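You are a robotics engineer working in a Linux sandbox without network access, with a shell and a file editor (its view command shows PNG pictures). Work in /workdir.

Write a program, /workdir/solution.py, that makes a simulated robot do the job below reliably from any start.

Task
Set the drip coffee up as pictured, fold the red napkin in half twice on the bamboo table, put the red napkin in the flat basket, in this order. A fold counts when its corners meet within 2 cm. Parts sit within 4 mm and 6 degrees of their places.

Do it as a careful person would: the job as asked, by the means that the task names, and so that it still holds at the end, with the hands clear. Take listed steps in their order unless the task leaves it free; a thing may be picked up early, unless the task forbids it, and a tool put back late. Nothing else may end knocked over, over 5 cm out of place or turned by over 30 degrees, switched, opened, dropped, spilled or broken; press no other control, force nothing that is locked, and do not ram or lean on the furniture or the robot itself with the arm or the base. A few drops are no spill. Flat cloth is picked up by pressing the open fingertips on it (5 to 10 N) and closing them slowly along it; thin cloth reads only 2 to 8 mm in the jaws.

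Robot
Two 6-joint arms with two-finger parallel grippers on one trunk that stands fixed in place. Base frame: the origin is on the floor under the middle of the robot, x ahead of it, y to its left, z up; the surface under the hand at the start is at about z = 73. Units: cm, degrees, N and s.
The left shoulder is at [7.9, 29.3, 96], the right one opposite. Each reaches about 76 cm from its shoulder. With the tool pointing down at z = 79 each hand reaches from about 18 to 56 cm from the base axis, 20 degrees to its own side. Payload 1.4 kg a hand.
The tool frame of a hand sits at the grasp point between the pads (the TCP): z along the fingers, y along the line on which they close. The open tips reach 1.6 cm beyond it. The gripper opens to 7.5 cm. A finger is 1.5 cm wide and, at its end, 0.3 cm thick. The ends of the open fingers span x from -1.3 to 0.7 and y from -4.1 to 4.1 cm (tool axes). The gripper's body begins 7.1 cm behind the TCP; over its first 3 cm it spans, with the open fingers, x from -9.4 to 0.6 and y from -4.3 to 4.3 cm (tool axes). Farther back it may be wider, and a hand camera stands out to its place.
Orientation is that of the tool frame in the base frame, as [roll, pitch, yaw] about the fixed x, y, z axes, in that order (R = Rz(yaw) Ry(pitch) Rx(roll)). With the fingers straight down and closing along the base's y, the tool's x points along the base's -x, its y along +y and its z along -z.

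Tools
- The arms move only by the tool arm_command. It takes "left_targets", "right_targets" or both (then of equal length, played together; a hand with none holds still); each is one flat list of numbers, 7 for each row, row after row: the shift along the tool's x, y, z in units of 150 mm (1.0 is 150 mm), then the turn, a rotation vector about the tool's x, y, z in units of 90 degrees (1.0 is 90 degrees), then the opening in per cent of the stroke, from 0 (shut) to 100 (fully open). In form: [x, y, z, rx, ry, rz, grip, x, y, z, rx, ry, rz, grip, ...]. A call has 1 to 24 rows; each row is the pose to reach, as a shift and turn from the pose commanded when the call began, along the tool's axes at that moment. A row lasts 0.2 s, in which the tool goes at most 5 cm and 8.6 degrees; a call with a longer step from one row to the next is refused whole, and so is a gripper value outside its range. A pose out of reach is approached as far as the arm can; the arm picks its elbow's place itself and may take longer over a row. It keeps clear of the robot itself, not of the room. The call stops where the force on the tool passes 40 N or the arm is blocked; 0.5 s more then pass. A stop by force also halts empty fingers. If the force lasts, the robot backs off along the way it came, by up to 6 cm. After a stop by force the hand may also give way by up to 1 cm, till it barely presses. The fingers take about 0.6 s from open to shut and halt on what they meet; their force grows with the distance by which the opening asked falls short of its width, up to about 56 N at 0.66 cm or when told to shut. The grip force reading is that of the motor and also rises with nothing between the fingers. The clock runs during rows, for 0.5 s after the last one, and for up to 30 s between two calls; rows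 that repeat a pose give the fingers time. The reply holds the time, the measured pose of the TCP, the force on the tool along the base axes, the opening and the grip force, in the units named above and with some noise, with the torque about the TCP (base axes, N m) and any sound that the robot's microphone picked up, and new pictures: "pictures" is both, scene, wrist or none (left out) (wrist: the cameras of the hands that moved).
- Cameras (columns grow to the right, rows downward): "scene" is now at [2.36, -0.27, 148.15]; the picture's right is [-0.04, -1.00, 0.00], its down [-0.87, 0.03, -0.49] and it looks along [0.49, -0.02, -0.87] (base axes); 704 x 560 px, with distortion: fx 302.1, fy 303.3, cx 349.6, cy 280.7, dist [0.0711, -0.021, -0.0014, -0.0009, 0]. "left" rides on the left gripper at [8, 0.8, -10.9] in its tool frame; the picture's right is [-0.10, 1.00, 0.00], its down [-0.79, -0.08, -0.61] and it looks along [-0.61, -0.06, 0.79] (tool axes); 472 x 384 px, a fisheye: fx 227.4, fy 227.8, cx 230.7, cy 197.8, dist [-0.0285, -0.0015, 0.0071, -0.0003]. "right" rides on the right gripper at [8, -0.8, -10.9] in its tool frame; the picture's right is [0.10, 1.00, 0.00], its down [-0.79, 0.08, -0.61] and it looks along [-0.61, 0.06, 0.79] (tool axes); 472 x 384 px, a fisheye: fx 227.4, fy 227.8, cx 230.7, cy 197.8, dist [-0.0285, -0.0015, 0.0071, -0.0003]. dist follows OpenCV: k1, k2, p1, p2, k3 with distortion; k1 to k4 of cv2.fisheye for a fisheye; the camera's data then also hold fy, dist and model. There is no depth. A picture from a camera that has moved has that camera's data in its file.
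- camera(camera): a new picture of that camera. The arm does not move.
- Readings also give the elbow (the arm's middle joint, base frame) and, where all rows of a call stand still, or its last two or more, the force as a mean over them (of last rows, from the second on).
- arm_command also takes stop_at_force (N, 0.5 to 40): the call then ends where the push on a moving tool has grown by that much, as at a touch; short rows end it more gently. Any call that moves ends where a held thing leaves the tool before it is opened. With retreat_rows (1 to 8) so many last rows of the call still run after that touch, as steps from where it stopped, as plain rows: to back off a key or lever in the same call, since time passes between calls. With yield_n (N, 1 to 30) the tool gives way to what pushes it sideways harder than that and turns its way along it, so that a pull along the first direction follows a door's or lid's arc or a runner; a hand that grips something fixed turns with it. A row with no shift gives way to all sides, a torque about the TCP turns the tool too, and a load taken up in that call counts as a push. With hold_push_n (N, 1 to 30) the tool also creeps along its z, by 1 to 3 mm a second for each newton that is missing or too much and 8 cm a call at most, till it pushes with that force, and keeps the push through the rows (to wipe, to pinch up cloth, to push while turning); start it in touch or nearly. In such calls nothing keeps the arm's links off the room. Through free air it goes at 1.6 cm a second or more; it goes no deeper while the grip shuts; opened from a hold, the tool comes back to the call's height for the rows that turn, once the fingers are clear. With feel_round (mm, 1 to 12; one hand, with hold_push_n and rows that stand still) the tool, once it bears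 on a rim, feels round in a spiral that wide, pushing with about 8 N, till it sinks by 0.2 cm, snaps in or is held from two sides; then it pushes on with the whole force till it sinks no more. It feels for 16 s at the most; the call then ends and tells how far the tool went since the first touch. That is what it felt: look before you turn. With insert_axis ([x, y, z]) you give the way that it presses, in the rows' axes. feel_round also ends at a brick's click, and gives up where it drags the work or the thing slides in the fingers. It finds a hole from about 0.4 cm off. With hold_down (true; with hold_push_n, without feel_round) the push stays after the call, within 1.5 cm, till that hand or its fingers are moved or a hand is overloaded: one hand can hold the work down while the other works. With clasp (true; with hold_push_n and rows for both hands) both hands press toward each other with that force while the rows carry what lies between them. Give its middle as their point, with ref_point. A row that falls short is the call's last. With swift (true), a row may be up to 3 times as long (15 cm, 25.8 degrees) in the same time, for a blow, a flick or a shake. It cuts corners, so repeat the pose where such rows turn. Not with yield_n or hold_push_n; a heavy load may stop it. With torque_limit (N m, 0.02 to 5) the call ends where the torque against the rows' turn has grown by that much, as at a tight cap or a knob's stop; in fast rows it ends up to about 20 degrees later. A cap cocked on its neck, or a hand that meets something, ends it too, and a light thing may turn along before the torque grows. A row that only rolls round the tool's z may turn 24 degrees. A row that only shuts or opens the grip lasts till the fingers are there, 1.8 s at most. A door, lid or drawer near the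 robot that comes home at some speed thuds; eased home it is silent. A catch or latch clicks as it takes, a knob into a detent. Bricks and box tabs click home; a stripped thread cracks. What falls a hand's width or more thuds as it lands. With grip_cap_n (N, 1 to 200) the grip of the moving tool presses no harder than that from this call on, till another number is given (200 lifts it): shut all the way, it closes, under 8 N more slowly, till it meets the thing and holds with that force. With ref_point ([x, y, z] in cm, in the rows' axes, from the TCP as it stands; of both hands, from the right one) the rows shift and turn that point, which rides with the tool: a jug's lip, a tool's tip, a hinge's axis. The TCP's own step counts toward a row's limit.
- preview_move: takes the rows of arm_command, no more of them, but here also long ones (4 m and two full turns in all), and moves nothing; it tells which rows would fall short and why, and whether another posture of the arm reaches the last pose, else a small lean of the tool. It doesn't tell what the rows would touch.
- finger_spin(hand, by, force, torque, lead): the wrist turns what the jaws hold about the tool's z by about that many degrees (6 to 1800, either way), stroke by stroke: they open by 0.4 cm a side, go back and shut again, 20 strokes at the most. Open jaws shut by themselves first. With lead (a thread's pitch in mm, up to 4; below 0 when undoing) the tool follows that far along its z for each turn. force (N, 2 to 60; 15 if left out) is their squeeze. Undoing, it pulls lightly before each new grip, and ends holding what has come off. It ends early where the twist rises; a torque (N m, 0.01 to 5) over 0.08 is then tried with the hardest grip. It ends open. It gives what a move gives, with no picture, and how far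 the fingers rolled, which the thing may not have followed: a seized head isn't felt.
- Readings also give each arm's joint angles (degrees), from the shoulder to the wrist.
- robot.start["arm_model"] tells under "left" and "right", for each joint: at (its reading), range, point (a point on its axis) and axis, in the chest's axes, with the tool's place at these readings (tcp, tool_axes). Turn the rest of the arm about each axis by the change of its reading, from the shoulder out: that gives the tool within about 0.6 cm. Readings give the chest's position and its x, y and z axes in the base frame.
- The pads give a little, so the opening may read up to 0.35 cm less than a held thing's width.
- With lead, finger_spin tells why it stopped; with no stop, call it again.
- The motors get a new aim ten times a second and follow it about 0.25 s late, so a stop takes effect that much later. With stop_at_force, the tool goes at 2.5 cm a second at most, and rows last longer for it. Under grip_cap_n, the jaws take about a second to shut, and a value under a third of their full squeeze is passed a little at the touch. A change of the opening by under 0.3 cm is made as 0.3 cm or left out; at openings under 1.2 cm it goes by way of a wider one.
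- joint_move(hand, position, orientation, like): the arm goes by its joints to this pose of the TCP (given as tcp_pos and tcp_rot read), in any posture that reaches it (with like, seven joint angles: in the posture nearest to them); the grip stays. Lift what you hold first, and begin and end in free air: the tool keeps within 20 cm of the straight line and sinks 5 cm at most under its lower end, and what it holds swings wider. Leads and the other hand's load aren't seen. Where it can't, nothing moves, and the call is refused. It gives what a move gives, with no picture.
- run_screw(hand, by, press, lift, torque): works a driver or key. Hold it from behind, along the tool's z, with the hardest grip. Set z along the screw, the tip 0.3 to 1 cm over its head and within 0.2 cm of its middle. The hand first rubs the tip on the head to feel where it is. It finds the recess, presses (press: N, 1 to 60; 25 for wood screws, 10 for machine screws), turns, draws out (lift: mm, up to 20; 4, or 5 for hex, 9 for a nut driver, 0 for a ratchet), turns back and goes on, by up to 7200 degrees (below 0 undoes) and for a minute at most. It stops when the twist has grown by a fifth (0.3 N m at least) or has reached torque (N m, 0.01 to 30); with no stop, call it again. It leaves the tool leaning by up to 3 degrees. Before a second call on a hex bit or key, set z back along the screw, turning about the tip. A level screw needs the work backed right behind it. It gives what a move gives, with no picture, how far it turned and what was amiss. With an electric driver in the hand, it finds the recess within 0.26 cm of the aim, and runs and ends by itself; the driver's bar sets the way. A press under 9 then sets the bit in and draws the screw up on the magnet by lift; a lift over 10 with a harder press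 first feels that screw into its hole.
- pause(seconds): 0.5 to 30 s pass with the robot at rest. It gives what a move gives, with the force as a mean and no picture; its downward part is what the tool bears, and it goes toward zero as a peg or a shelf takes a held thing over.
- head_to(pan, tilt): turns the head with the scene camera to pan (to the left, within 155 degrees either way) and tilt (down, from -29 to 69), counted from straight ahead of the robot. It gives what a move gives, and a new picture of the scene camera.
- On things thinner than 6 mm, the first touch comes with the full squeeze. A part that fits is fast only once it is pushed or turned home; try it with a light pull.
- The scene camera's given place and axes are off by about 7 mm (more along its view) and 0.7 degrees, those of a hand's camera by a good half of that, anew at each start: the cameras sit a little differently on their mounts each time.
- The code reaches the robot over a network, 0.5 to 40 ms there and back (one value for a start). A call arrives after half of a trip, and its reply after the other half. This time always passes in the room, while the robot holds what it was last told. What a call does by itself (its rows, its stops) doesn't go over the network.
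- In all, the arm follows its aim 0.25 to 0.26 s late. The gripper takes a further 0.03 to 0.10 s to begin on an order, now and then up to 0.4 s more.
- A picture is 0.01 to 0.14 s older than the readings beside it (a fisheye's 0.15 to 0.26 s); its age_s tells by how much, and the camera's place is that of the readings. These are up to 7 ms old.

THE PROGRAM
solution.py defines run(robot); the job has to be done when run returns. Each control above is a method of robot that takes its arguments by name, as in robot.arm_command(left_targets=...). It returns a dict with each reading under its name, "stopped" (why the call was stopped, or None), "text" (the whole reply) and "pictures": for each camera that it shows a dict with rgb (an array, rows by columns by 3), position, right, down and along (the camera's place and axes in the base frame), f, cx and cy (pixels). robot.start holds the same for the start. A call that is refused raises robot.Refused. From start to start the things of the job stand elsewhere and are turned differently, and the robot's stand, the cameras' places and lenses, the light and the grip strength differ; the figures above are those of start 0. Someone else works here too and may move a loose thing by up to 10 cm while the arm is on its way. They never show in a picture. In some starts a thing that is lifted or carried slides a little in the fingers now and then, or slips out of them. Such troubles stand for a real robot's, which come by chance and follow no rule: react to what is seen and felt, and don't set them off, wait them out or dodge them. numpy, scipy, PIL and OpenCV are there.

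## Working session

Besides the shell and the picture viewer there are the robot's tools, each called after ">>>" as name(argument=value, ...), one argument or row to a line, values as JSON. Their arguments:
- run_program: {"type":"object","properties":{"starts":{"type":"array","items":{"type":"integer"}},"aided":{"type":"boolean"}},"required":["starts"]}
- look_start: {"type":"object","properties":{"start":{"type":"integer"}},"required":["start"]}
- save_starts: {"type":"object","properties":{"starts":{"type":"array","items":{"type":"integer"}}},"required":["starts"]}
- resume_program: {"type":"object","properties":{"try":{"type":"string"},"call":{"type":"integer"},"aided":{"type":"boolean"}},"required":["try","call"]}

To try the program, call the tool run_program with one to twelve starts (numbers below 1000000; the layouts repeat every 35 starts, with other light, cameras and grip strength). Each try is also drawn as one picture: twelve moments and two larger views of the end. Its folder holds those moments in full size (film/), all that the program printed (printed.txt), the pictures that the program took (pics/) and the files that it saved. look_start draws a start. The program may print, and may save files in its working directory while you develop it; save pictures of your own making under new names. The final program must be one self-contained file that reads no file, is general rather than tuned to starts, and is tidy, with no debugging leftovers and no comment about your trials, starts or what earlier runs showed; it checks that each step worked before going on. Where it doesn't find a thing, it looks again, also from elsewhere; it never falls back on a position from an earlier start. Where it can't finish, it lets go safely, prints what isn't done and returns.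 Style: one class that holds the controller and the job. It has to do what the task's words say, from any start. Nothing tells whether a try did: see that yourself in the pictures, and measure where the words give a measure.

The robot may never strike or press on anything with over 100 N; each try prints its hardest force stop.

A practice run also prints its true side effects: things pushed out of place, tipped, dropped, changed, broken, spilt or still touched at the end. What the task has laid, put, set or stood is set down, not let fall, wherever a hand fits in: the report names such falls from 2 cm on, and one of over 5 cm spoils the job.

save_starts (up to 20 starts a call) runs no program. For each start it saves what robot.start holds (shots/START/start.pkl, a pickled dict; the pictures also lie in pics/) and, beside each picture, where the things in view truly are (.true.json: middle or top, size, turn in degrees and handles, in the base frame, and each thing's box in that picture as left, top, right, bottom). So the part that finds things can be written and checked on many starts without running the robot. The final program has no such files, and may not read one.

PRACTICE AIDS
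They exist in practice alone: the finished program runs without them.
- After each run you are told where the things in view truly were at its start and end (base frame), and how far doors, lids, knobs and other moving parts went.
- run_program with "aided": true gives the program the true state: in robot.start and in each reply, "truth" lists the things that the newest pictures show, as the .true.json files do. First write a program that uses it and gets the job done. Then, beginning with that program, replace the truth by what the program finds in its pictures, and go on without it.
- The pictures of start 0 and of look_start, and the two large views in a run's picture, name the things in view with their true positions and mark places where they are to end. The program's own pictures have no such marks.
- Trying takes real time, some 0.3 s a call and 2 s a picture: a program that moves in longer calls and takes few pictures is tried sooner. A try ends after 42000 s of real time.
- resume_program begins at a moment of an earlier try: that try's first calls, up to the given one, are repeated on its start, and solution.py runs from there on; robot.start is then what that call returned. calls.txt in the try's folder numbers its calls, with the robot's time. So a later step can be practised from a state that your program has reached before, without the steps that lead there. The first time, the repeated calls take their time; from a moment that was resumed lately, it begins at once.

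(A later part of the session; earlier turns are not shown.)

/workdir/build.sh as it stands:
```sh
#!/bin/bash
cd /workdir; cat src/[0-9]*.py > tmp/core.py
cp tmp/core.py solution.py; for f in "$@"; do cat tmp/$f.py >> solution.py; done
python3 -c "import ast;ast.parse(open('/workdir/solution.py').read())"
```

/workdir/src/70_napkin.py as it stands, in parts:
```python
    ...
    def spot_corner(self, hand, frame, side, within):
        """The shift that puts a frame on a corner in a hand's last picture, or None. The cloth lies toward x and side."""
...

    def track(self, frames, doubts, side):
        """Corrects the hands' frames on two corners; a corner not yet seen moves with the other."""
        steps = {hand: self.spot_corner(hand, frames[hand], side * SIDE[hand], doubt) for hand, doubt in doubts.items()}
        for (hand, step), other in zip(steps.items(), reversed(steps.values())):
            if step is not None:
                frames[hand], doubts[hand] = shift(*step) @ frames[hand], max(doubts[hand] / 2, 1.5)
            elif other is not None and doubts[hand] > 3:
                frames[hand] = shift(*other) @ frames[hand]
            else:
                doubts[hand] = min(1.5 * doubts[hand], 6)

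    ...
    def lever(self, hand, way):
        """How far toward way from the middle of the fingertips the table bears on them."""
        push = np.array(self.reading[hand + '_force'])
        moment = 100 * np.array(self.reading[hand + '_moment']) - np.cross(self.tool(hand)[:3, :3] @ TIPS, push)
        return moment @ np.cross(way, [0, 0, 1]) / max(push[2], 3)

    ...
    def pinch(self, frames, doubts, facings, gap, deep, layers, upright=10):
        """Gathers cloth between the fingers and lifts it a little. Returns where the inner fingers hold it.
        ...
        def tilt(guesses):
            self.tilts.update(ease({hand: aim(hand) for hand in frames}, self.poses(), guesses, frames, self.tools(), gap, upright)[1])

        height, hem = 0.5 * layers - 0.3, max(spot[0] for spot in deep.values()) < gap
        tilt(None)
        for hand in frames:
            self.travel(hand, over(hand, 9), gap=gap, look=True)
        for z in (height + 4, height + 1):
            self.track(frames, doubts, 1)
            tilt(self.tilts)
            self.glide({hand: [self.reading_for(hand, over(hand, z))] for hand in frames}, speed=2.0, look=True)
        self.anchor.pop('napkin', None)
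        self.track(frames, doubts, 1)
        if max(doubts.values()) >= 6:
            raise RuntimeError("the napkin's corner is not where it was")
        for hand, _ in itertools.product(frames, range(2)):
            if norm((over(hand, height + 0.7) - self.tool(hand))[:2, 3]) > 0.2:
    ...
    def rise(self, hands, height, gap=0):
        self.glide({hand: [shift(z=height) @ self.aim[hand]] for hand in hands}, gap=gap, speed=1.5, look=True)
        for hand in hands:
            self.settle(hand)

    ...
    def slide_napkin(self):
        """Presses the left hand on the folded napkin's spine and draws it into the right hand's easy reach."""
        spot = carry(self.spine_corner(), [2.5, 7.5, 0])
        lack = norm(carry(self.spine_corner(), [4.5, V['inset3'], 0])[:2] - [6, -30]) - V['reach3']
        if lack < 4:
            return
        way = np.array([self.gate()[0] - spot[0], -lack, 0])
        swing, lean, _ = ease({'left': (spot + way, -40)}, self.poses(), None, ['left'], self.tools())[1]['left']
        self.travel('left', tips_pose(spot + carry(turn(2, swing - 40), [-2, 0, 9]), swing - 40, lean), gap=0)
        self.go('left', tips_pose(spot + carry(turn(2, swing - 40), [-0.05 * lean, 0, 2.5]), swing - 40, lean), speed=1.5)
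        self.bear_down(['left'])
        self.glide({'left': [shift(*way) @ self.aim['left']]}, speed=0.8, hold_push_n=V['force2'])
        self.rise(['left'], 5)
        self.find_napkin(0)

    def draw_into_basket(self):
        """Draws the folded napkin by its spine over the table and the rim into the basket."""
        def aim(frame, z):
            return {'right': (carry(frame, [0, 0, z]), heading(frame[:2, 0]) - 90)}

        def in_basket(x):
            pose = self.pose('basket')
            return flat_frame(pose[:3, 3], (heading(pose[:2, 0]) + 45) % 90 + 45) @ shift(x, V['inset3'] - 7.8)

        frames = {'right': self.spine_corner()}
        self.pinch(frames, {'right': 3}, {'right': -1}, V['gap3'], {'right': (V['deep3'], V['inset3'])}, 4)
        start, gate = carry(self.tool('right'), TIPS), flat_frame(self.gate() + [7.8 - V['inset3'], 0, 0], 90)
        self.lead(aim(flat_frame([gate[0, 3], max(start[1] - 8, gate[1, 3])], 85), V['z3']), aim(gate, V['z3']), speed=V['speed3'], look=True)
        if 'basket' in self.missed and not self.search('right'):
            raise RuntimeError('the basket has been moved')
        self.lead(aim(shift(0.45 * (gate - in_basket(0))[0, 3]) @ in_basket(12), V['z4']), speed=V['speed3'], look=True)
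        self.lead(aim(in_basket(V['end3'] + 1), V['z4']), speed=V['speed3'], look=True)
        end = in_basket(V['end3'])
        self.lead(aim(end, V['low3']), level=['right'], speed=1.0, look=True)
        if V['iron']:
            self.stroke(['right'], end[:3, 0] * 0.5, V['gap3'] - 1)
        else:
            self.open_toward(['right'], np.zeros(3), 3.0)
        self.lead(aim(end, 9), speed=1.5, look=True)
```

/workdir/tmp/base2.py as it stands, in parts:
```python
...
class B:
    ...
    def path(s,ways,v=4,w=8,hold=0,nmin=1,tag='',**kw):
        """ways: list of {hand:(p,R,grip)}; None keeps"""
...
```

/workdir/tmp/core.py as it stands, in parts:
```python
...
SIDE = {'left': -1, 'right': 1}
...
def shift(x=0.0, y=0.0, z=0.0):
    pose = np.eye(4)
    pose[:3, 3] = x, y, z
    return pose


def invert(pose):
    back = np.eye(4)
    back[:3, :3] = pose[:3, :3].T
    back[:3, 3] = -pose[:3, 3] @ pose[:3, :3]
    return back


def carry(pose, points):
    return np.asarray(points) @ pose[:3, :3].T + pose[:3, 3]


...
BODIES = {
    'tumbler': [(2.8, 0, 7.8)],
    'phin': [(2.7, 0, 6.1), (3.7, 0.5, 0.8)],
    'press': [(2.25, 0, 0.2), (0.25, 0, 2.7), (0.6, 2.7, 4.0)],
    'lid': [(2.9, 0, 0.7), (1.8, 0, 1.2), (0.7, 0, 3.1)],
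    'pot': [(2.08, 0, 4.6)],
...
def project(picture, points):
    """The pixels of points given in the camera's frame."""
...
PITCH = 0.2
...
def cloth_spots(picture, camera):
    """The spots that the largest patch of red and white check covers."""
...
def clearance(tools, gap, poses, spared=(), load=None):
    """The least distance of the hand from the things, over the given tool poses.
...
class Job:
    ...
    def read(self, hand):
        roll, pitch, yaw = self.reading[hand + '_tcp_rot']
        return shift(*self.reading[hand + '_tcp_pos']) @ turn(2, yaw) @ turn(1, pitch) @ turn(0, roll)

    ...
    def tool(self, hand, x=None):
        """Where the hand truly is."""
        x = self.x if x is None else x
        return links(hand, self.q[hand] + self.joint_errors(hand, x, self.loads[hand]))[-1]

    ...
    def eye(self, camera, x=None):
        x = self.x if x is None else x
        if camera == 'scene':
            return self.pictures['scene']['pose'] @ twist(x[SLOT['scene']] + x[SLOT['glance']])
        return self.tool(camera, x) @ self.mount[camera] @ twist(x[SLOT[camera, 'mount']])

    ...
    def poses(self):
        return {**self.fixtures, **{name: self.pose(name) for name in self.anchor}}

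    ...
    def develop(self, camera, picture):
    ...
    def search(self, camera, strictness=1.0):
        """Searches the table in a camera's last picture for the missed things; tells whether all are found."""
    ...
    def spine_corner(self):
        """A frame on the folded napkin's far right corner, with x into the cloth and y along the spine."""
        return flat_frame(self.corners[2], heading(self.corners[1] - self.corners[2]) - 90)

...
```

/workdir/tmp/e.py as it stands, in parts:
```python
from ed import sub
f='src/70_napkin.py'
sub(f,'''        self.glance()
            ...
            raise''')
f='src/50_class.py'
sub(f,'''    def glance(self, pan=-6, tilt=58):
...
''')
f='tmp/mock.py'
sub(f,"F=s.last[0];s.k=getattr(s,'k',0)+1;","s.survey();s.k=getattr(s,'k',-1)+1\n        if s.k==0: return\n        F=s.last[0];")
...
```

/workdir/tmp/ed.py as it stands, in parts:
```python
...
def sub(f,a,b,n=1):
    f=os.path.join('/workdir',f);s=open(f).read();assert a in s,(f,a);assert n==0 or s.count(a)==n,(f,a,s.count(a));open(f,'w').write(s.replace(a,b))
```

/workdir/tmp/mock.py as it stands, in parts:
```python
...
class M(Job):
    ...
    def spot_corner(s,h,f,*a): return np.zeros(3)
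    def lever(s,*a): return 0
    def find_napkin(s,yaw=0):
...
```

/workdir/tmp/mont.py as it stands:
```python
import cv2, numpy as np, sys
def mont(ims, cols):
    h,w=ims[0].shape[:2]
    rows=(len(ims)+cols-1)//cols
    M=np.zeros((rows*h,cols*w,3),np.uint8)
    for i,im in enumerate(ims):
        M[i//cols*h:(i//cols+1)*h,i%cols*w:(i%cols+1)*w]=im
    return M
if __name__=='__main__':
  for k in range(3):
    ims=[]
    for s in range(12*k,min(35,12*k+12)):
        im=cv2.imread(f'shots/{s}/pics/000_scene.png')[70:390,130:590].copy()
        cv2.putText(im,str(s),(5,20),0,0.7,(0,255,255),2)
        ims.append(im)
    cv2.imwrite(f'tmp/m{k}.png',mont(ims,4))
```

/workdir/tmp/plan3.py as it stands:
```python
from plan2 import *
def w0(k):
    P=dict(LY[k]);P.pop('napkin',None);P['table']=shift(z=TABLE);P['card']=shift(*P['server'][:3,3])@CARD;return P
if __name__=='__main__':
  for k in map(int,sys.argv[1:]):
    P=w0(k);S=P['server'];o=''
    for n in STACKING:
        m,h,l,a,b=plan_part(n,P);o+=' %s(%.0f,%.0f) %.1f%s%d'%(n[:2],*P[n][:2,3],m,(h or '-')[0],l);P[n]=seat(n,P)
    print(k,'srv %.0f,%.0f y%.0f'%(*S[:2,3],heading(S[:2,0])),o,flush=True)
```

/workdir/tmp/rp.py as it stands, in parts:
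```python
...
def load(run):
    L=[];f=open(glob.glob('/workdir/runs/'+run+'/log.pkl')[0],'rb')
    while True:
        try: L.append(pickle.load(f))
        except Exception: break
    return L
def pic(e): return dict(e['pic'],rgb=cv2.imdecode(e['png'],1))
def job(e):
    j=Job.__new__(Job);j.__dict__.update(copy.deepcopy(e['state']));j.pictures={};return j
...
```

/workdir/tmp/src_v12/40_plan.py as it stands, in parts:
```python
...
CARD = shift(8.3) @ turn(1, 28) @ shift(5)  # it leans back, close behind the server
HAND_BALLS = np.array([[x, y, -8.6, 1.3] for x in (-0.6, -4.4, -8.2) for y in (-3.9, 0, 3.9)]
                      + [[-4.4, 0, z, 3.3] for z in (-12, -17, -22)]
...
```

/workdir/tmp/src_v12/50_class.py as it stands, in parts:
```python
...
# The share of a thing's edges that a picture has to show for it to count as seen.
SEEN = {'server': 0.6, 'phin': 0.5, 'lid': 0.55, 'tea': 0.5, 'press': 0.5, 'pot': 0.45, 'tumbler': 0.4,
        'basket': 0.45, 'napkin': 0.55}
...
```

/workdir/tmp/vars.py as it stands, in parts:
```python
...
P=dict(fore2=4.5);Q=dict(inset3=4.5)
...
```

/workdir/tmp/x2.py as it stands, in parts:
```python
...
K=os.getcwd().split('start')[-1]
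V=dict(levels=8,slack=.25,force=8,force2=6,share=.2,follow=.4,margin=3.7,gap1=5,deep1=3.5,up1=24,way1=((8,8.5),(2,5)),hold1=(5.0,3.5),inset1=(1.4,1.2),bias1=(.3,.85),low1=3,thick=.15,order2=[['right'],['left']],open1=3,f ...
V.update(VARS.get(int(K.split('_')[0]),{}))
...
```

```bash
cd /workdir; cat src/35_search.py | sed -n 1,60p; cat tmp/sm.py; cat tmp/lay2.py
```

```text
def table_tint(picture):
    planes = picture['planes'][picture['clear'] > 0]
    wood = planes[(planes[:, 0] > 0.8) & (planes[:, 1] < -0.15) & (planes[:, 1] > -0.5)]
    return np.median(wood, axis=0) * [0, 1, 1] if len(wood) > 500 else np.array([0, -0.33, 0.12])


def likeness(picture, pose, name, offsets):
    """How well a thing's colours match, from 0 to 1, for each of many offsets in the camera's frame."""
    angles = np.arange(6) * np.pi / 3
    spots = np.array([[r * np.cos(a), r * np.sin(a), *rest] for r, *rest in COLOURS[name] for a in angles])
    seen = sample(picture['planes'], project(picture, carry(pose, spots[:, :3]) + offsets[:, None]))
    miss = (seen - picture['tint'] - spots[:, 3:]) / [0.17, 0.13 if name == 'tea' else 0.06, 0.04]
    return np.exp(-(miss ** 2).sum(-1) / 4).mean(1)


def search_table(picture, camera, name):
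    """Likely poses of a thing that stands anywhere on the table, the best match first."""
    step = 0.4 if name in BODIES else 0.8
    yaws = {'server': range(0, 180, 9), 'basket': range(0, 90, 9)}.get(name, [0])
    tile = np.array(list(itertools.product(np.arange(-6, 6, step), np.arange(-6, 6, step), [0])))
    seen, finds = invert(camera), []
    for x, y in itertools.product(range(24, 80, 12), range(-60, 42, 12)):
        colour = likeness(picture, seen @ shift(x, y, TABLE), name, tile @ seen[:3, :3].T)
        grid, colour = tile[colour > 0.2], colour[colour > 0.2]
        for yaw in yaws if len(grid) else []:
            pose = shift(x, y, TABLE) @ turn(2, yaw)
            edges = unhidden_edges(name, {name: pose}, camera[:3, 3])
            edges = edges if name in BODIES else edges[edges[:, 9] == STEP]
            score = colour * match(picture, seen @ pose, edges, grid @ seen[:3, :3].T, 3.5 * step)
            for _ in range(2):
                best = np.argmax(score)
                finds.append((score[best], shift(*grid[best]) @ pose))
                score[norm(grid - grid[best], axis=1) < 3] = -1
    poses = []
    for score, pose in sorted(finds, key=lambda find: -find[0])[:200]:
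        if score > 0.05 and all(norm(pose[:3, 3] - other[:3, 3]) > 2.5 for other in poses):
            poses.append(pose)
    return poses[:4] + [pose @ turn(2, 180) for pose in poses[:4] if name == 'server']


def find_on_table(picture, camera, name):
    """The search's poses, fitted and scored, the best first."""
    def edges_at(pose):
        return unhidden_edges(name, {name: camera @ pose}, camera[:3, 3])

    finds, none = [], np.zeros((1, 3))
    for pose in search_table(picture, camera, name):
        pose = fit_edges(picture, invert(camera) @ pose, np.diag([0.4, 0.4, 0.05, 0.3, 0.3, 4]) ** 2, edges_at)[0]
        score = match(picture, pose, edges_at(pose), none) * likeness(picture, pose, name, none)
        finds.append((score[0], camera @ pose))
    return sorted(finds, key=lambda find: -find[0])


# The spots of the table at which pictures are read for cloth and for the table's edge.
PITCH = 0.2
GRID = np.dstack(np.meshgrid(np.arange(12, 85, PITCH), np.arange(-68, 58, PITCH), TABLE + 0.2, indexing='ij'))


# sm.py RUN [tags]: per start, offsets (along, out, z) in the packet's own frame: 0-3, 1-2, 2-3
from rp import *
for d in sorted(glob.glob('/workdir/runs/'+sys.argv[1]+'*')):
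    L=load(d.split('/')[-1]);o=open(d+'/out.txt').read();k=d.split('start')[-1];print(k,o.split('\n')[0][:90],[l[3:50] for l in o.split('\n') if l[:2]=='>>'][:8],o.split('\n')[-4][14:70] if 'Traceback' in o else '')
    S={};last=None
    for e in L:
        t=e['state']['truth'].get('red napkin');w=e['where'].split('>');w[0]={'draw_into_basket':'stow'}.get(w[0],w[0])
        if not t or t['lies_open']>.9: continue
        if 'survey' in w:
            if last: S[{'first_fold':'F1','second_fold':'F2','stow':'END'}[last]]=e
            last=None
        elif w[0] in('first_fold','second_fold','stow'): last=w[0]
        if 'survey' in w: pass
        elif w[0].startswith('second') and w[-1]=='smooth' and e['cam']=='left': S.setdefault('opn',e)
        elif w[0].startswith('second') and 'smooth' in w and w[-1]=='rise' and e['cam']=='left': S.setdefault('smo',e)
        elif w[0]=='stow' and w[-1]=='rise': S['pin']=e
    for tag,e in S.items():
        if len(sys.argv)>2 and tag not in sys.argv[2:]: continue
        t=e['state']['truth']['red napkin'];C=np.array(t['own_corners']);f=lambda v:'%4.1f,%4.1f,%4.1f'%tuple(v@R)
        a=heading(C[3]-C[2]) if tag=='F1' else heading((C[3]+C[0])/2-t['centre'])-45;R=turn(2,a)[:3,:3]
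        print('   %-3s#%d a%3.0f 0-3 %s | 1-2 %s'%(tag,e['i'],a,f(C[0]-C[3]),f(C[1]-C[2])),'' if tag=='F1' else '| 2-3 %s MAX %.1f xy %.1f'%(f(C[2]-C[3]),norm(C[:,None]-C,axis=2).max(),norm(C[:,None,:2]-C[:,:2],axis=2).max()))
from plan2 import *
import core,re
src=open('/workdir/tmp/x2.py').read();V=eval(re.search(r'^V=(.*)$',src,re.M)[1]);core.V=V
import pickle
Ls=pickle.load(open('layouts.pkl','rb'))
for k in range(35):
    P,C,edge=world(k);s=strip_site(P,edge,C[:,1].max())
    f=lambda p:'%2.0f,%3.0f'%tuple(p[:2])
    print(k,'e%.0f'%edge,'nap',f(C.mean(0)),'site',f(s[:3,3]),'%.0f'%(heading(s[:2,0])+90),'srv',f(P['server'][:3,3]),'bsk',f(P['basket'][:3,3]),'%.0f'%((heading(P['basket'][:2,0])+45)%90-45),'|',' '.join(f(Ls[k][n][:3,3]) for n in STACKING) if isinstance(Ls[k],dict) else '')
```

```bash
cd /workdir/tmp; cat > h1.py <<'E'
from rp import *
L=load('036_start723')
for e in L:
    if e['n'] in (144,146,149,153,157,162,163):
        j=job(e);T=j.tool('right');P=j.poses()
        # nearest stack points in the tool frame
        pts=[]
        for n in ('tumbler','phin','lid','pot'):
            for r,b,t in BODIES[n]:
                for z in np.linspace(b,t,12):
                    for a in np.arange(72)*np.pi/36: pts.append((n,carry(invert(T)@P[n],[r*np.cos(a),r*np.sin(a),z])))
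        def dbox(p): return norm(np.maximum(abs(p-[-4.4,0,-8.6])-[5,4.3,1.5],0))
        n,p=min(pts,key=lambda q:dbox(q[1]))
        print(e['n'],n,p,'box %.2f'%dbox(p),'model %.2f'%clearance([T],6.8,{k:v for k,v in P.items() if k!='tea'},['server']), 'lean %.0f'%np.degrees(np.arccos(-T[2,2])))
        Q=np.array([q[1] for q in pts]);Q=Q[Q[:,2]<-10];
        if len(Q): print('    behind',Q[np.argmin(norm(Q[:,:2]-[-4.4,0],axis=1))])
E
python3 h1.py; ls *.py | tr '\n' ' '; grep -l seating_merit *.py
```

```text
144 lid [-8.39  1.97 -6.54] box 0.56 model 0.99 lean 24
146 lid [-8.66  1.93 -6.49] box 0.61 model 1.14 lean 24
149 lid [-8.68  1.94 -6.48] box 0.62 model 1.15 lean 25
153 lid [-8.51  2.11 -6.54] box 0.56 model 1.00 lean 24
157 lid [-8.75  2.05 -6.52] box 0.58 model 1.10 lean 24
162 lid [-9.87  1.96 -6.63] box 0.67 model 1.58 lean 26
163 lid [-10.06   1.79  -6.76] box 0.74 model 1.57 lean 26
70_v10.py 70_v11.py 70_v6.py 70_v8.py 70_v9.py base.py base2.py cam.py col.py core.py cs.py dbg.py e.py e1.py e10.py e11.py e2.py e3.py e4.py e5.py e6.py e9.py ed.py edge1.py err0.py err1.py expo.py f10.py f11.py f12.py f2.py f3.py f4.py f5.py f6.py f7.py f8.py f9.py fing0.py fing1.py fit0.py fric.py fs.py g1.py g2.py g3.py g4.py g5.py g6.py g7.py g8.py geo1.py h1.py kin.py kin0.py lay.py lay2.py lg.py mock.py mom.py mont.py nap0.py nl.py ortho.py outl.py outl2.py ov.py ov2.py ov3.py pf.py plan1.py plan2.py plan3.py plan4.py plan5.py plan6.py plan7.py plan8.py pm.py pp.py probe.py prof.py prof2.py pv.py pv2.py pv3.py pv4.py pv5.py q.py reach1.py rect.py rel.py rp.py scenes.py sf2.py sf3.py sh2.py shapefit.py show.py sm.py st.py sv.py t1.py t2.py tail.py tilt.py tr.py vars.py ws.py x1.py x2.py x3.py core.py
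plan8.py
```

```bash
cd /workdir/tmp; cat plan8.py; cat ed.py
```

```text
from plan3 import *
for k in map(int,sys.argv[1:]):
    P=w0(k);C=np.array(T(k)['red napkin']['own_corners']);u=np.linspace(0,1,16)
    cloth=np.array([(C[0]*(1-a)+C[1]*a)*(1-b)+(C[3]*(1-a)+C[2]*a)*b for a in u for b in u]);edge=world(k)[2]
    t0=time.time();m=seating_merit(P);o='%d m%.1f'%(k,m)
    for tries in range(3):
      if m<2.8:
        r=plan_slide(P,cloth,m+.6 if m>0 else 2)
        if r: 
            w,h,wd,g=r;P['server']=w[-1];o+=' slide %s %.0f %s w%.1f lean %.0f -> m%.1f'%((w[-1]-w[0])[:2,3],heading((invert(w[0])@w[-1])[:2,0]),h,wd,np.degrees(np.arccos(-g[2,2])),seating_merit(P));break
        o+=' none'
        if m>0: break
        n=min(STACKING,key=lambda n:norm((P[n]-P['server'])[:3,3]));r=plan_aside(n,P,cloth,edge)
        o+=' aside %s %s'%(n,r and r[:3]);P[n]=shift(*r[0])
    for n in STACKING:
        m,h,l,a,b=plan_part(n,P,seat(n,P)[:3,3])
        if m<0:
            r=plan_aside(n,P,cloth,edge);o+=' ASIDE %s from %s %s'%(n,P[n][:2,3],r and r[:3]);P[n]=shift(*r[0]) if r else P[n];m,h,l,a,b=plan_part(n,P,seat(n,P)[:3,3])
        o+=' %s %.1f%s%d'%(n[:2],m,(h or '-')[0],l);P[n]=seat(n,P)
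    print(o,'t%.1f'%(time.time()-t0),flush=True)
import os
def sub(f,a,b,n=1):
    f=os.path.join('/workdir',f);s=open(f).read();assert a in s,(f,a);assert n==0 or s.count(a)==n,(f,a,s.count(a));open(f,'w').write(s.replace(a,b))
```

```bash
cd /workdir; cp -r src tmp/src_v13; cd tmp; (python3 plan8.py $(seq 0 34) > p8_old.txt 2>&1 &) ; sleep 2; cd /workdir; python3 - <<'E'
import sys;sys.path.insert(0,'tmp')
from ed import sub
sub('src/40_plan.py',"[[x, y, -8.6, 1.3] for x in (-0.6, -4.4, -8.2) for y in (-3.9, 0, 3.9)]","[[x, y, -8.2, 1.3] for x in (-0.6, -4.4, -6.4, -8.4) for y in (-3.9, -2, 0, 2, 3.9)]")
sub('src/50_class.py',"SEEN = {'server': 0.6,","SEEN = {'server': 0.47,")
E
./build.sh dbg vars x2; cd tmp; python3 plan8.py $(seq 0 34) > p8_new.txt 2>&1; sleep 3; paste -d'\n' p8_old.txt p8_new.txt | cut -c1-220 | awk 'NR%2==1{a=$0} NR%2==0{x=a;y=$0;sub(/ t[0-9.]+$/,"",x);sub(/ t[0-9.]+$/,"",y); if(x!=y){print x;print "   "y}}'
```

```text
12 m3.9 tu 4.9r26 ph 4.8r30 pr 4.4r34 li 4.3r34 po 3.7r46 te 4.2r26
   12 m3.9 tu 4.9r26 ph 4.8r30 pr 4.4r34 li 4.3r34 po 3.7r46 te 4.2r34
18 m2.0 slide [-3.  0.] -26 right w4.1 lean 34 -> m4.1 tu 4.5r42 ph 4.5r42 pr 4.1r46 li 4.0r46 po 4.1r46 te 4.3r22
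   18 m2.0 slide [-3.  0.] -26 right w4.1 lean 34 -> m4.1 tu 4.5r42 ph 4.5r42 pr 4.1r46 li 4.0r46 po 4.1r46 te 4.2r30
23 m-11.2 none aside lid (array([ 43., -14.,  73.]), 'right', 18) slide [-8. -3.] 13 right w6.0 lean 22 -> m2.6 tu 5.3r10 ph 5.3r10 pr 5.1r10 li 4.8r10 po 3.7r18 te 2.9r22
   23 m-11.0 none aside lid (array([ 43., -14.,  73.]), 'right', 18) slide [-8. -3.] 13 right w6.0 lean 22 -> m2.9 tu 5.3r10 ph 5.3r10 pr 5.1r10 li 4.8r10 po 3.7r18 te 3.2r22
26 m4.0 tu 5.2r14 ph 4.9r14 pr 4.7r22 li 4.6r18 po 3.7r14 te 4.2r30
   26 m4.0 tu 5.2r14 ph 4.9r14 pr 4.7r22 li 4.6r18 po 3.8r18 te 4.2r30
29 m4.0 tu 5.3r10 ph 4.8r10 pr 4.1r10 li 4.8r10 po 3.8r10 te 4.2r26
   29 m4.0 tu 5.3r10 ph 4.8r10 pr 4.1r10 li 4.8r10 po 3.8r10 te 4.2r30
32 m4.0 tu 4.8r34 ph 4.7r38 pr 4.2r42 li 4.1r42 po 3.7r42 te 4.2r22
   32 m4.0 tu 4.8r34 ph 4.7r38 pr 4.2r42 li 4.1r42 po 3.7r42 te 4.2r30
```

```bash
cd /workdir; grep -n "HAND_BALLS = \|^SEEN" src/*.py; wc -l tmp/p8_*.txt; ls runs | tail -2; cat tmp/p8_new.txt | cut -c1-200
```

```text
src/40_plan.py:19:HAND_BALLS = np.array([[x, y, -8.2, 1.3] for x in (-0.6, -4.4, -6.4, -8.4) for y in (-3.9, -2, 0, 2, 3.9)]
src/50_class.py:17:SEEN = {'server': 0.47, 'phin': 0.5, 'lid': 0.55, 'tea': 0.5, 'press': 0.5, 'pot': 0.45, 'tumbler': 0.4,
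  35 tmp/p8_new.txt
  35 tmp/p8_old.txt
  70 total
037_start756
037_start758
0 m4.1 tu 4.9r26 ph 4.8r26 pr 4.5r30 li 4.4r30 po 4.0r34 te 4.3r30 t4.1
1 m3.8 tu 4.9r26 ph 4.7r26 pr 4.5r34 li 4.4r30 po 3.7r46 te 4.2r34 t3.1
2 m4.1 tu 4.7r38 ph 4.5l42 pr 4.1r46 li 4.1l46 po 4.0r46 te 4.4r34 t3.1
3 m3.8 tu 4.9r30 ph 4.7r30 pr 4.4r34 li 4.3r34 po 3.7r46 te 4.3r38 t3.0
4 m3.9 tu 4.4l54 ph 4.3l54 pr 3.9r54 li 3.4r50 po 3.6r54 te 4.3r38 t2.3
5 m-10.7 slide [-4.  0.] -26 right w4.1 lean 34 -> m3.8 tu 4.5r42 ph 4.4r46 pr 4.0r50 li 4.1r46 po 3.9r42 te 4.5r34 t5.4
6 m4.0 tu 5.2r14 ph 4.8r14 pr 4.6r22 li 4.6r22 po 4.0r42 te 4.2r30 t4.4
7 m4.0 tu 5.3r10 ph 4.9r10 pr 4.6r10 li 4.8r10 po 4.0r10 te 4.0r34 t4.6
8 m3.9 tu 5.3r10 ph 4.7r10 pr 4.9r14 li 4.7r14 ASIDE pot from [ 22. -29.] (array([ 30., -12.,  73.]), 'right', -22) po 4.5r10 te 4.3r38 t5.5
9 m3.8 tu 4.9r30 ph 4.8r34 pr 4.4r38 li 4.3r38 po 3.7r46 te 4.3r42 t3.1
10 m4.1 tu 4.4l54 ph 4.3l54 pr 3.8r54 li 3.7r50 po 3.9r46 te 4.3r30 t2.8
11 m4.0 tu 5.0r22 ph 4.8r26 pr 4.5r30 li 4.4r30 po 3.9r46 te 4.3r38 t4.1
12 m3.9 tu 4.9r26 ph 4.8r30 pr 4.4r34 li 4.3r34 po 3.7r46 te 4.2r34 t3.8
13 m4.1 tu 4.9r30 ph 4.8r34 pr 4.4r38 li 4.3l38 po 4.0r42 te 4.4r38 t4.0
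14 m4.0 tu 4.9r26 ph 4.9r30 pr 4.5r34 li 4.3r34 po 3.9r46 te 4.2r26 t6.0
15 m4.1 tu 4.7r38 ph 4.6r42 pr 4.2r42 li 4.1l46 po 4.0r46 te 4.3r30 t3.7
16 m3.9 tu 4.8r34 ph 4.7r38 pr 4.2r42 li 4.3r38 po 3.8r46 te 4.3r34 t2.9
17 m3.8 tu 4.8r34 ph 4.5r38 pr 4.2r42 li 4.1r42 po 3.7r50 te 4.3r38 t2.6
18 m2.0 slide [-3.  0.] -26 right w4.1 lean 34 -> m4.1 tu 4.5r42 ph 4.5r42 pr 4.1r46 li 4.0r46 po 4.1r46 te 4.2r30 t5.4
19 m4.1 tu 4.8r30 ph 4.6r34 pr 4.3r38 li 4.2r38 po 3.8r46 te 4.2r26 t3.0
20 m4.1 tu 5.0r22 ph 5.0r22 pr 4.7r26 li 4.5r26 po 4.0r38 te 4.4r38 t5.1
21 m4.0 tu 4.9r26 ph 4.6r26 pr 4.5r34 li 4.4r30 po 3.9r42 te 4.3r38 t3.9
22 m4.0 tu 4.6r42 ph 4.3r46 pr 4.0r50 li 4.0r46 po 3.9r46 te 4.4r38 t3.2
23 m-11.0 none aside lid (array([ 43., -14.,  73.]), 'right', 18) slide [-8. -3.] 13 right w6.0 lean 22 -> m2.9 tu 5.3r10 ph 5.3r10 pr 5.1r10 li 4.8r10 po 3.7r18 te 3.2r22 t21.1
24 m2.2 slide [-3.  0.] -26 right w4.1 lean 28 -> m3.9 tu 4.8r34 ph 4.6r34 pr 4.4r38 li 4.3r38 po 3.9r46 te 4.4r38 t6.7
25 m3.9 tu 4.6r42 ph 4.3r42 pr 4.1r46 li 4.0r46 po 3.9r46 te 4.4r34 t3.9
26 m4.0 tu 5.2r14 ph 4.9r14 pr 4.7r22 li 4.6r18 po 3.8r18 te 4.2r30 t4.6
27 m2.2 slide [-2.  0.] -0 right w4.9 lean 28 -> m2.8 tu 4.9r30 ph 4.8r34 pr 4.4r34 li 4.3r34 po 4.3r38 te 2.7r50 t7.3
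28 m2.8 tu 4.8r34 ph 4.7r38 pr 4.3r38 li 4.2r38 po 4.5l34 te 2.6l50 t3.6
29 m4.0 tu 5.3r10 ph 4.8r10 pr 4.1r10 li 4.8r10 po 3.8r10 te 4.2r30 t5.4
30 m3.9 tu 4.6r38 ph 4.6r42 pr 4.1r46 li 4.2r42 po 3.7r50 te 4.3r38 t2.9
31 m2.5 slide [-1. -3.] -13 right w4.1 lean 28 -> m3.9 tu 4.6r38 ph 4.6r42 pr 4.1r46 li 4.1r46 po 3.8r46 te 4.4r30 t6.0
32 m4.0 tu 4.8r34 ph 4.7r38 pr 4.2r42 li 4.1r42 po 3.7r42 te 4.2r30 t3.9
33 m4.0 tu 5.0r22 ph 4.7r26 pr 4.5r30 li 4.4r30 po 2.8r38 te 4.1r26 t3.9
34 m4.0 tu 4.9r26 ph 4.9r30 pr 4.5r34 li 4.3r34 po 3.9r42 te 4.3r34 t4.0
```

```bash
cd /workdir/tmp; cat > h2.py <<'E'
from rp import *
import core,re
src=open('/workdir/tmp/x2.py').read();V=eval(re.search(r'^V=(.*)$',src,re.M)[1]);core.V=V
ims=[]
for r in sys.argv[1:]:
    L=[e for e in load(r) if 'draw_into' in e['where'] and 'pinch' in e['where']][:3]
    for i,e in enumerate(L):
        j=job(e);p=j.develop(e['cam'],pic(e));eye=j.eye(e['cam']);F=j.spine_corner()
        s=carry(invert(F),cloth_spots(p,eye))[:,:2]
        if not len(s): continue
        q=np.quantile(s,.01,axis=0);band=s[abs(s[:,1]-q[1]-7)<2]
        print(r,i,len(s),q,np.quantile(s,.99,axis=0),'band',np.quantile(band[:,0],.01) if len(band) else None)
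        if i==1:
            im=np.ascontiguousarray(p['rgb'][...,::-1])
            for G,c in ((F,(255,0,0)),(F@shift(*q),(0,255,0))):
                u=project(p,carry(invert(eye)@G,[[x,0,.2] for x in range(15,0,-1)]+[[0,y,.2] for y in range(16)]));cv2.polylines(im,[u.astype(np.int32)],False,c,1)
            ims.append(im)
cv2.imwrite('a.png',mont(ims,3))
E
python3 h2.py 037_start736 037_start737 037_start741 037_start751 037_start747 037_start758
```

```text
037_start736 0 5674 [-0.76 -1.2 ] [15.62 14.04] band -0.7589466384404204
037_start736 1 5507 [-0.63 -1.77] [16.25 13.98] band -0.7589466384404204
037_start736 2 5140 [-0.42 -1.9 ] [16.7 14.1] band -0.7387080614153415
037_start737 0 5437 [ 0.12 -1.36] [17.06 12.64] band 0.5118767790576524
037_start737 1 5279 [ 0.25 -1.51] [17.5  12.55] band 0.46240387011950657
037_start737 2 5025 [ 0.29 -1.64] [18.08 12.53] band 0.468241381498639
037_start741 0 6099 [-0.1  -1.18] [16.47 14.07] band -0.09863939238322306
037_start741 1 5764 [-0.07 -1.1 ] [16.68 14.22] band -0.0657595949221506
037_start741 2 5462 [ 0.13 -1.51] [17.23 14.27] band 0.19727878476642396
037_start751 0 5996 [-0.26 -1.49] [16.24 13.76] band -0.40230959472399747
037_start751 1 5755 [-0.1  -1.81] [16.82 13.67] band -0.2229391937394448
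037_start751 2 5341 [ 0.09 -2.12] [17.28 13.67] band 0.32609471776202115
037_start747 0 5645 [-0.26 -0.68] [14.9  14.08] band -0.20623093117551453
037_start747 1 5535 [-0.2  -0.81] [15.27 14.11] band -0.1482969686829622
037_start747 2 5443 [-0.21 -0.97] [15.71 14.25] band -0.1822823523819927
037_start758 0 5424 [-0.25 -0.48] [14.72 14.59] band -0.22891128607902966
037_start758 1 5186 [-0.21 -0.61] [15.1  14.67] band -0.16865275382489592
037_start758 2 5003 [-0.12 -0.8 ] [15.48 14.79] band -0.07244065559719473
```

View /workdir/tmp/a.png

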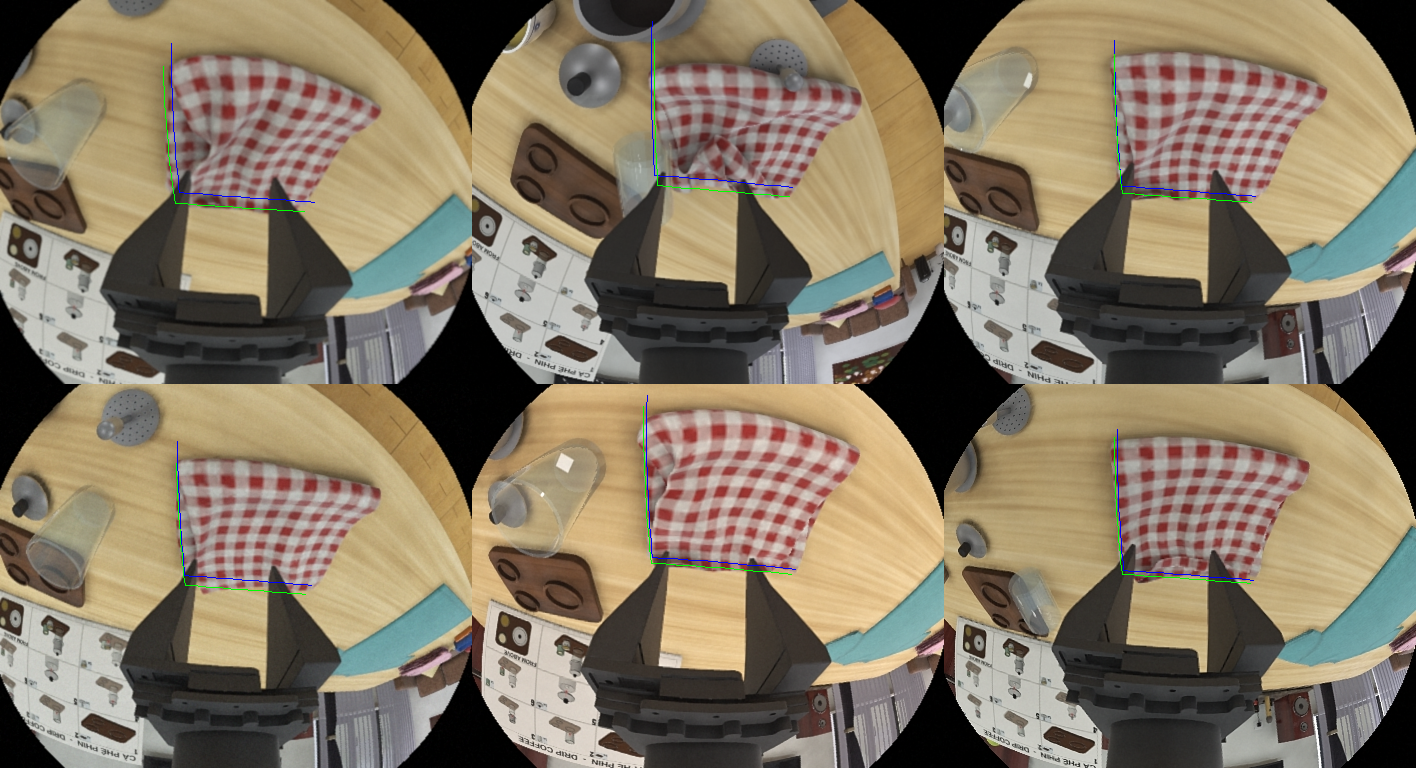

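```bash
cd /workdir; for d in runs/037*; do if grep -q slide_napkin $d/out.txt; then echo $d; grep -A1 "slide_napkin" $d/out.txt | grep -v "^--" | grep -v "park\|obs" | head -9 | cut -c1-190; grep -B40 -m1 "slide_napkin" $d/out.txt | grep NAP | tail -1;  grep -A12 -m1 "slide_napkin>find" $d/out.txt | grep NAP | head -1; fi; done
```

```text
runs/037_start737
#92 t213 w1829 slide_napkin>travel l 1 [22.18 41.06 99.97] lag [ 0.02 -0.01 -0.  ] F [0.2, 0.0, -0.2] gap 6.38 0.0 
#93 t218 w1841 slide_napkin>travel l 21 [44.6  16.34 83.9 ] lag [ 0.04 -0.02  0.24] F [1.0, -0.5, -0.7] gap 0.0 43.7 
#94 t220 w1846 slide_napkin l 7 [45.66 15.46 77.4 ] lag [-0.02  0.25  0.26] F [0.6, -0.2, 0.6] gap 0.0 44.2 
#95 t222 w1873 slide_napkin>bear_down l 10 [45.88 15.05 74.91] lag [0. 0. 0.] F [-1.4, 0.9, 2.6] gap 0.0 43.7 
#96 t227 w1950 slide_napkin l 21 [44.02  0.73 75.01] lag [0. 0. 0.] F [0.1, 2.8, 6.3] gap 0.0 43.5 
#97 t229 w1972 slide_napkin>rise l 8 [43.38  0.69 77.66] lag [-0.66 -0.06 -2.25] F [0.7, 0.2, -0.2] gap 0.0 43.7 
    NAP 63 s [45.7 28.4  0.1] [42.9 26.4  0.5] [44.2 28.6  0.4] [43.4 28.7  0.1] 0.27
    NAP 66 s [44.5 14.2  0.1] [41.6 12.4  0.5] [42.9 14.6  0.4] [42.2 14.6  0.1] 0.26
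runs/037_start740
#95 t209 w1838 slide_napkin>travel l 1 [22.35 40.87 99.91] lag [ 0.05 -0.05 -0.03] F [0.0, 0.5, -0.2] gap 6.39 0.0 
#97 t215 w1854 slide_napkin>travel l 26 [48.2   2.68 83.87] lag [ 0.05 -0.05  0.34] F [-0.1, 0.2, 0.1] gap 0.0 41.3 
#98 t217 w1860 slide_napkin l 7 [48.63  2.26 77.49] lag [ 0.12 -0.07  0.48] F [-0.4, -0.9, -1.0] gap 0.0 40.9 
#99 t220 w1889 slide_napkin>bear_down l 10 [49.94  1.61 74.94] lag [0. 0. 0.] F [-0.5, 0.8, 1.0] gap 0.0 41.3 
#100 t223 w1948 slide_napkin l 13 [53.69 -7.42 74.94] lag [0. 0. 0.] F [-4.7, 3.1, 3.3] gap 0.0 41.9 
#101 t225 w1981 slide_napkin>rise l 8 [52.58 -6.97 77.29] lag [-0.94  0.39 -2.33] F [0.1, 0.7, 0.0] gap 0.0 41.5 
#131 t294 w2516 slide_napkin>travel l 1 [ 21.88  41.01 102.71] lag [ 0.   -0.01  0.  ] F [-0.6, -0.1, -0.6] gap 2.01 0.1 
#133 t302 w2530 slide_napkin>travel l 37 [ 53.9  -30.13  84.52] lag [ 0.21 -0.15  1.54] F [0.4, 0.1, 0.7] gap 0.0 41.2 
#134 t304 w2534 slide_napkin l 7 [ 53.88 -30.23  83.49] lag [ 1.04 -1.1   6.66] F [-3.2, 4.2, 8.4] gap 0.0 41.6 
    NAP 63 s [52.7 14.9  0.1] [51.3 15.8  0.2] [50.2 16.4  0.4] [51.3 16.3  0.1] 0.28
    NAP 66 s [57.3  5.8  0.1] [55.9  6.7  0.2] [54.9  7.3  0.4] [55.9  7.2  0.1] 0.28
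runs/037_start744
#95 t212 w1933 slide_napkin>travel l 1 [22.15 40.89 99.95] lag [ 0.08 -0.09 -0.01] F [-1.2, 0.0, -0.6] gap 6.36 0.2 
#97 t218 w1952 slide_napkin>travel l 25 [48.84 -0.99 83.79] lag [ 0.14 -0.06  0.17] F [1.2, -0.8, 0.2] gap 0.0 44.2 
#98 t220 w1965 slide_napkin l 7 [49.36 -1.49 77.33] lag [-0.06  0.04  0.26] F [-2.4, 1.5, 0.7] gap 0.0 44.4 
#99 t223 w2004 slide_napkin>bear_down l 10 [50.29 -2.28 74.99] lag [0. 0. 0.] F [-1.8, 1.2, 1.7] gap 0.0 44.5 
#100 t226 w2045 slide_napkin l 13 [47.68 -9.67 74.98] lag [0. 0. 0.] F [1.4, 0.3, 3.8] gap 0.0 44.7 
#101 t228 w2065 slide_napkin>rise l 8 [46.43 -8.03 75.5 ] lag [-1.47  0.47 -3.  ] F [-0.6, 0.7, 0.1] gap 0.0 44.6 
    NAP 63 s [54.5 12.4  0.1] [54.1 11.8  1. ] [54.9  9.7  0.7] [53.6 12.   0.1] 0.27
    NAP 66 s [54.5  4.2  0.1] [54.   3.7  1. ] [54.5  1.3  0.4] [53.4  4.   0.1] 0.27
runs/037_start747
#83 t197 w1720 slide_napkin>travel l 1 [22.14 41.01 99.96] lag [-0.   -0.03  0.  ] F [-0.4, 0.5, -0.2] gap 6.4 0.1 
#84 t202 w1732 slide_napkin>travel l 23 [42.55  4.08 83.98] lag [ 0.01 -0.06  0.35] F [-1.1, 1.1, 0.8] gap 0.0 39.4 
#85 t204 w1744 slide_napkin l 7 [43.55  3.09 77.32] lag [-0.04  0.11  0.21] F [-0.4, 0.8, 0.5] gap 0.0 39.2 
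#86 t207 w1769 slide_napkin>bear_down l 10 [43.87  2.81 75.18] lag [0. 0. 0.] F [-1.9, 1.1, 3.5] gap 0.0 39.8 
#87 t209 w1791 slide_napkin l 8 [44.69 -1.63 75.15] lag [0. 0. 0.] F [-0.9, 2.3, 5.2] gap 0.0 39.9 
#88 t211 w1809 slide_napkin>rise l 8 [44.16 -1.63 77.88] lag [-0.53 -0.01 -2.2 ] F [0.1, -0.7, 0.8] gap 0.0 39.5 
    NAP 63 s [49.3 15.5  0.1] [48.8 16.2  0.9] [49.5 13.9  0.5] [48.2 15.9  0.1] 0.26
    NAP 66 s [50.  11.5  0.1] [49.4 12.1  0.9] [50.5  9.9  0.2] [48.9 11.8  0.1] 0.26
runs/037_start751
#91 t207 w1636 slide_napkin>travel l 1 [ 22.18  41.   100.04] lag [ 0.02  0.01 -0.01] F [1.1, 0.4, 1.0] gap 6.38 0.0 
#93 t213 w1650 slide_napkin>travel l 25 [46.8   4.93 83.99] lag [0.13 0.11 0.36] F [0.6, -0.5, 1.1] gap 0.0 39.3 
#94 t215 w1654 slide_napkin l 7 [47.64  4.06 77.41] lag [0.04 0.11 0.32] F [-0.7, -0.5, 0.4] gap 0.0 39.2 
#95 t217 w1675 slide_napkin>bear_down l 10 [48.33  3.52 74.88] lag [0. 0. 0.] F [-1.8, 1.8, 2.1] gap 0.0 39.4 
#96 t220 w1697 slide_napkin l 10 [49.17 -2.37 74.79] lag [0. 0. 0.] F [-3.4, 3.6, 5.1] gap 0.0 39.4 
#97 t222 w1709 slide_napkin>rise l 8 [48.38 -2.32 77.58] lag [-0.81  0.04 -2.18] F [0.1, 0.6, -0.5] gap 0.0 39.5 
    NAP 63 s [52.4 15.2  0.2] [50.8 16.4  0.2] [50.5 16.6  0.1] [51.  16.6  0.1] 0.29
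    NAP 66 s [53.6  9.3  0.2] [52.  10.5  0.2] [51.6 10.9  0.1] [52.2 10.7  0.1] 0.29
runs/037_start752
#88 t202 w1873 slide_napkin>travel l 1 [22.12 40.97 99.92] lag [ 0.02 -0.02 -0.  ] F [0.5, 0.0, 0.2] gap 6.4 0.0 
#90 t208 w1891 slide_napkin>travel l 26 [47.42 -2.69 83.88] lag [0.02 0.02 0.29] F [-0.3, -0.6, 0.5] gap 0.0 46.2 
#91 t210 w1897 slide_napkin l 7 [47.98 -3.38 77.18] lag [0.06 0.06 0.13] F [-0.2, -0.1, 0.6] gap 0.0 45.5 
#92 t212 w1923 slide_napkin>bear_down l 10 [49.05 -4.31 74.92] lag [0. 0. 0.] F [-2.3, 0.2, 1.7] gap 0.0 46.1 
#93 t214 w1971 slide_napkin l 8 [48.37 -9.   74.88] lag [0. 0. 0.] F [-2.3, 3.1, 4.0] gap 0.0 45.5 
#94 t217 w1999 slide_napkin>rise l 8 [47.56 -8.61 77.54] lag [-0.85  0.36 -2.33] F [0.1, 0.2, 0.1] gap 0.0 46.5 
    NAP 63 s [52.9  8.2  0.2] [54.1  8.2  0.1] [52.3  9.7  0.1] [52.4  9.4  0.1] 0.29
    NAP 66 s [54.8  2.9  0.2] [56.   2.8  0.1] [54.5  4.5  0.1] [54.5  4.3  0.1] 0.28
```

```bash
cd /workdir; python3 - <<'E'
import sys;sys.path.insert(0,'tmp')
from ed import sub
f='src/70_napkin.py'
sub(f,'''    def track(self, frames, doubts, side):
        """Corrects the hands' frames on two corners; a corner not yet seen moves with the other."""
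        steps = {hand: self.spot_corner(hand, frames[hand], side * SIDE[hand], doubt) for hand, doubt in doubts.items()}
''','''    def spot_edges(self, hand, frame, side, within):
        """Does the same by the edges that meet at the corner, which a finger may hide."""
        spots = carry(invert(frame), cloth_spots(self.pictures[hand], self.eye(hand)))[:, :2] * [1, side]
        corner = np.quantile(spots, 0.01, axis=0) if len(spots) * PITCH ** 2 > 100 else np.full(2, np.inf)
        return frame[:3, :2] @ (corner * [1, side]) if abs(corner).max() < within else None

    def track(self, frames, doubts, side, hem=True):
        """Corrects the hands' frames on their corners; a corner not yet seen moves with the other."""
        spot = self.spot_corner if hem else self.spot_edges
        steps = {hand: spot(hand, frames[hand], side * SIDE[hand], doubt) for hand, doubt in doubts.items()}
''')
sub(f,"self.track(frames, doubts, 1)","self.track(frames, doubts, 1, hem)",2)
sub(f,"spot = carry(self.spine_corner(), [2.5, 7.5, 0])","spot = carry(self.spine_corner(), [4.5, 7.5, 0])")
sub(f,"self.rise(['left'], 5)","self.rise(['left'], 7)")
sub(f,"[4.5, V['inset3'], 0])[:2]","[V['deep3'] - V['gap3'] / 2, V['inset3'], 0])[:2]")
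sub(f,"self.pinch(frames, {'right': 3},","self.pinch(frames, {'right': 5},")
sub(f,"in_basket(V['end3'] + 1)","in_basket(V['deep3'] - V['gap3'] + V['end3'] + 1)")
sub(f,"end = in_basket(V['end3'])","end = in_basket(V['deep3'] - V['gap3'] + V['end3'])")
f='tmp/x2.py'
sub(f,"way1=((8,8.5),(2,5)),hold1=(5.0,3.5)","way1=((8,6.5),(3,3.2)),hold1=(3.6,3.0)")
sub(f,"bias1=(.3,.85),low1=3","bias1=(-.2,.35),low1=2")
sub(f,"end3=-4.5,iron=1,z3=2.5,z4=4.5","end3=-6.4,iron=1,z3=3.5,z4=5.5")
sub(f,"deep3=7.2","deep3=8.5")
sub('tmp/mock.py',"    def lever(s,*a)","    spot_edges=spot_corner\n    def lever(s,*a)")
E
./build.sh dbg vars x2; cd tmp; time python3 mock.py 0 2 5 6 7 8 13 16 22 23 28 29 | sed 's/ p\[.*//' | cut -c1-330
```

```text
0 t174 n82  | fir  at [43. 24.] th10 | sec rclr -1.8 retire>lead | sli  | dra  
2 t173 n82  | fir  at [48. 24.] th10 | sec rlee -6.1 open_toward>open_toward | sli  | dra  
5 t156 n76  | fir  at [53. 13.] th10 | sec rlee 1.9 open_toward>open_toward | sli  | dra  
6 t154 n76  | fir  at [43. 10.] th10 | sec rclr -0.8 open_toward>open_toward | sli  | dra  
7 t154 n76  | fir llee 0.6 pinch>press rlee -1.9 pinch>press at [41. 10.] th10 | sec rclr -0.9 retire>lead | sli  | dra  
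8 t154 n76  | fir  at [41. 13.] th10 | sec rclr -2.0 retire>lead | sli  | dra  
13 t173 n83  | fir  at [48. 25.] th10 | sec rlee -6.1 open_toward>open_toward rclr -0.3 open_toward>open_toward | sli  | dra  
16 t156 n76  | fir  at [53. 13.] th10 | sec rlee 1.9 open_toward>open_toward | sli  | dra  
22 t173 n82  | fir  at [53. 21.] th10 | sec rlee -6.1 open_toward>open_toward | sli  | dra  
23 t157 n77  | fir llee 0.2 pinch>travel at [48. 15.] th10 | sec  | sli  | dra  
28 t174 n83  | fir  at [48. 27.] th10 | sec rlee -6.1 open_toward>open_toward | sli  | dra  
29 t155 n77  | fir llee -0.7 pinch>press rlee -0.3 pinch>press at [41. 12.] th10 | sec rclr -2.1 open_toward>open_toward | sli  | dra  
real	1m33.120s
user	1m32.842s
sys	0m0.172s
```

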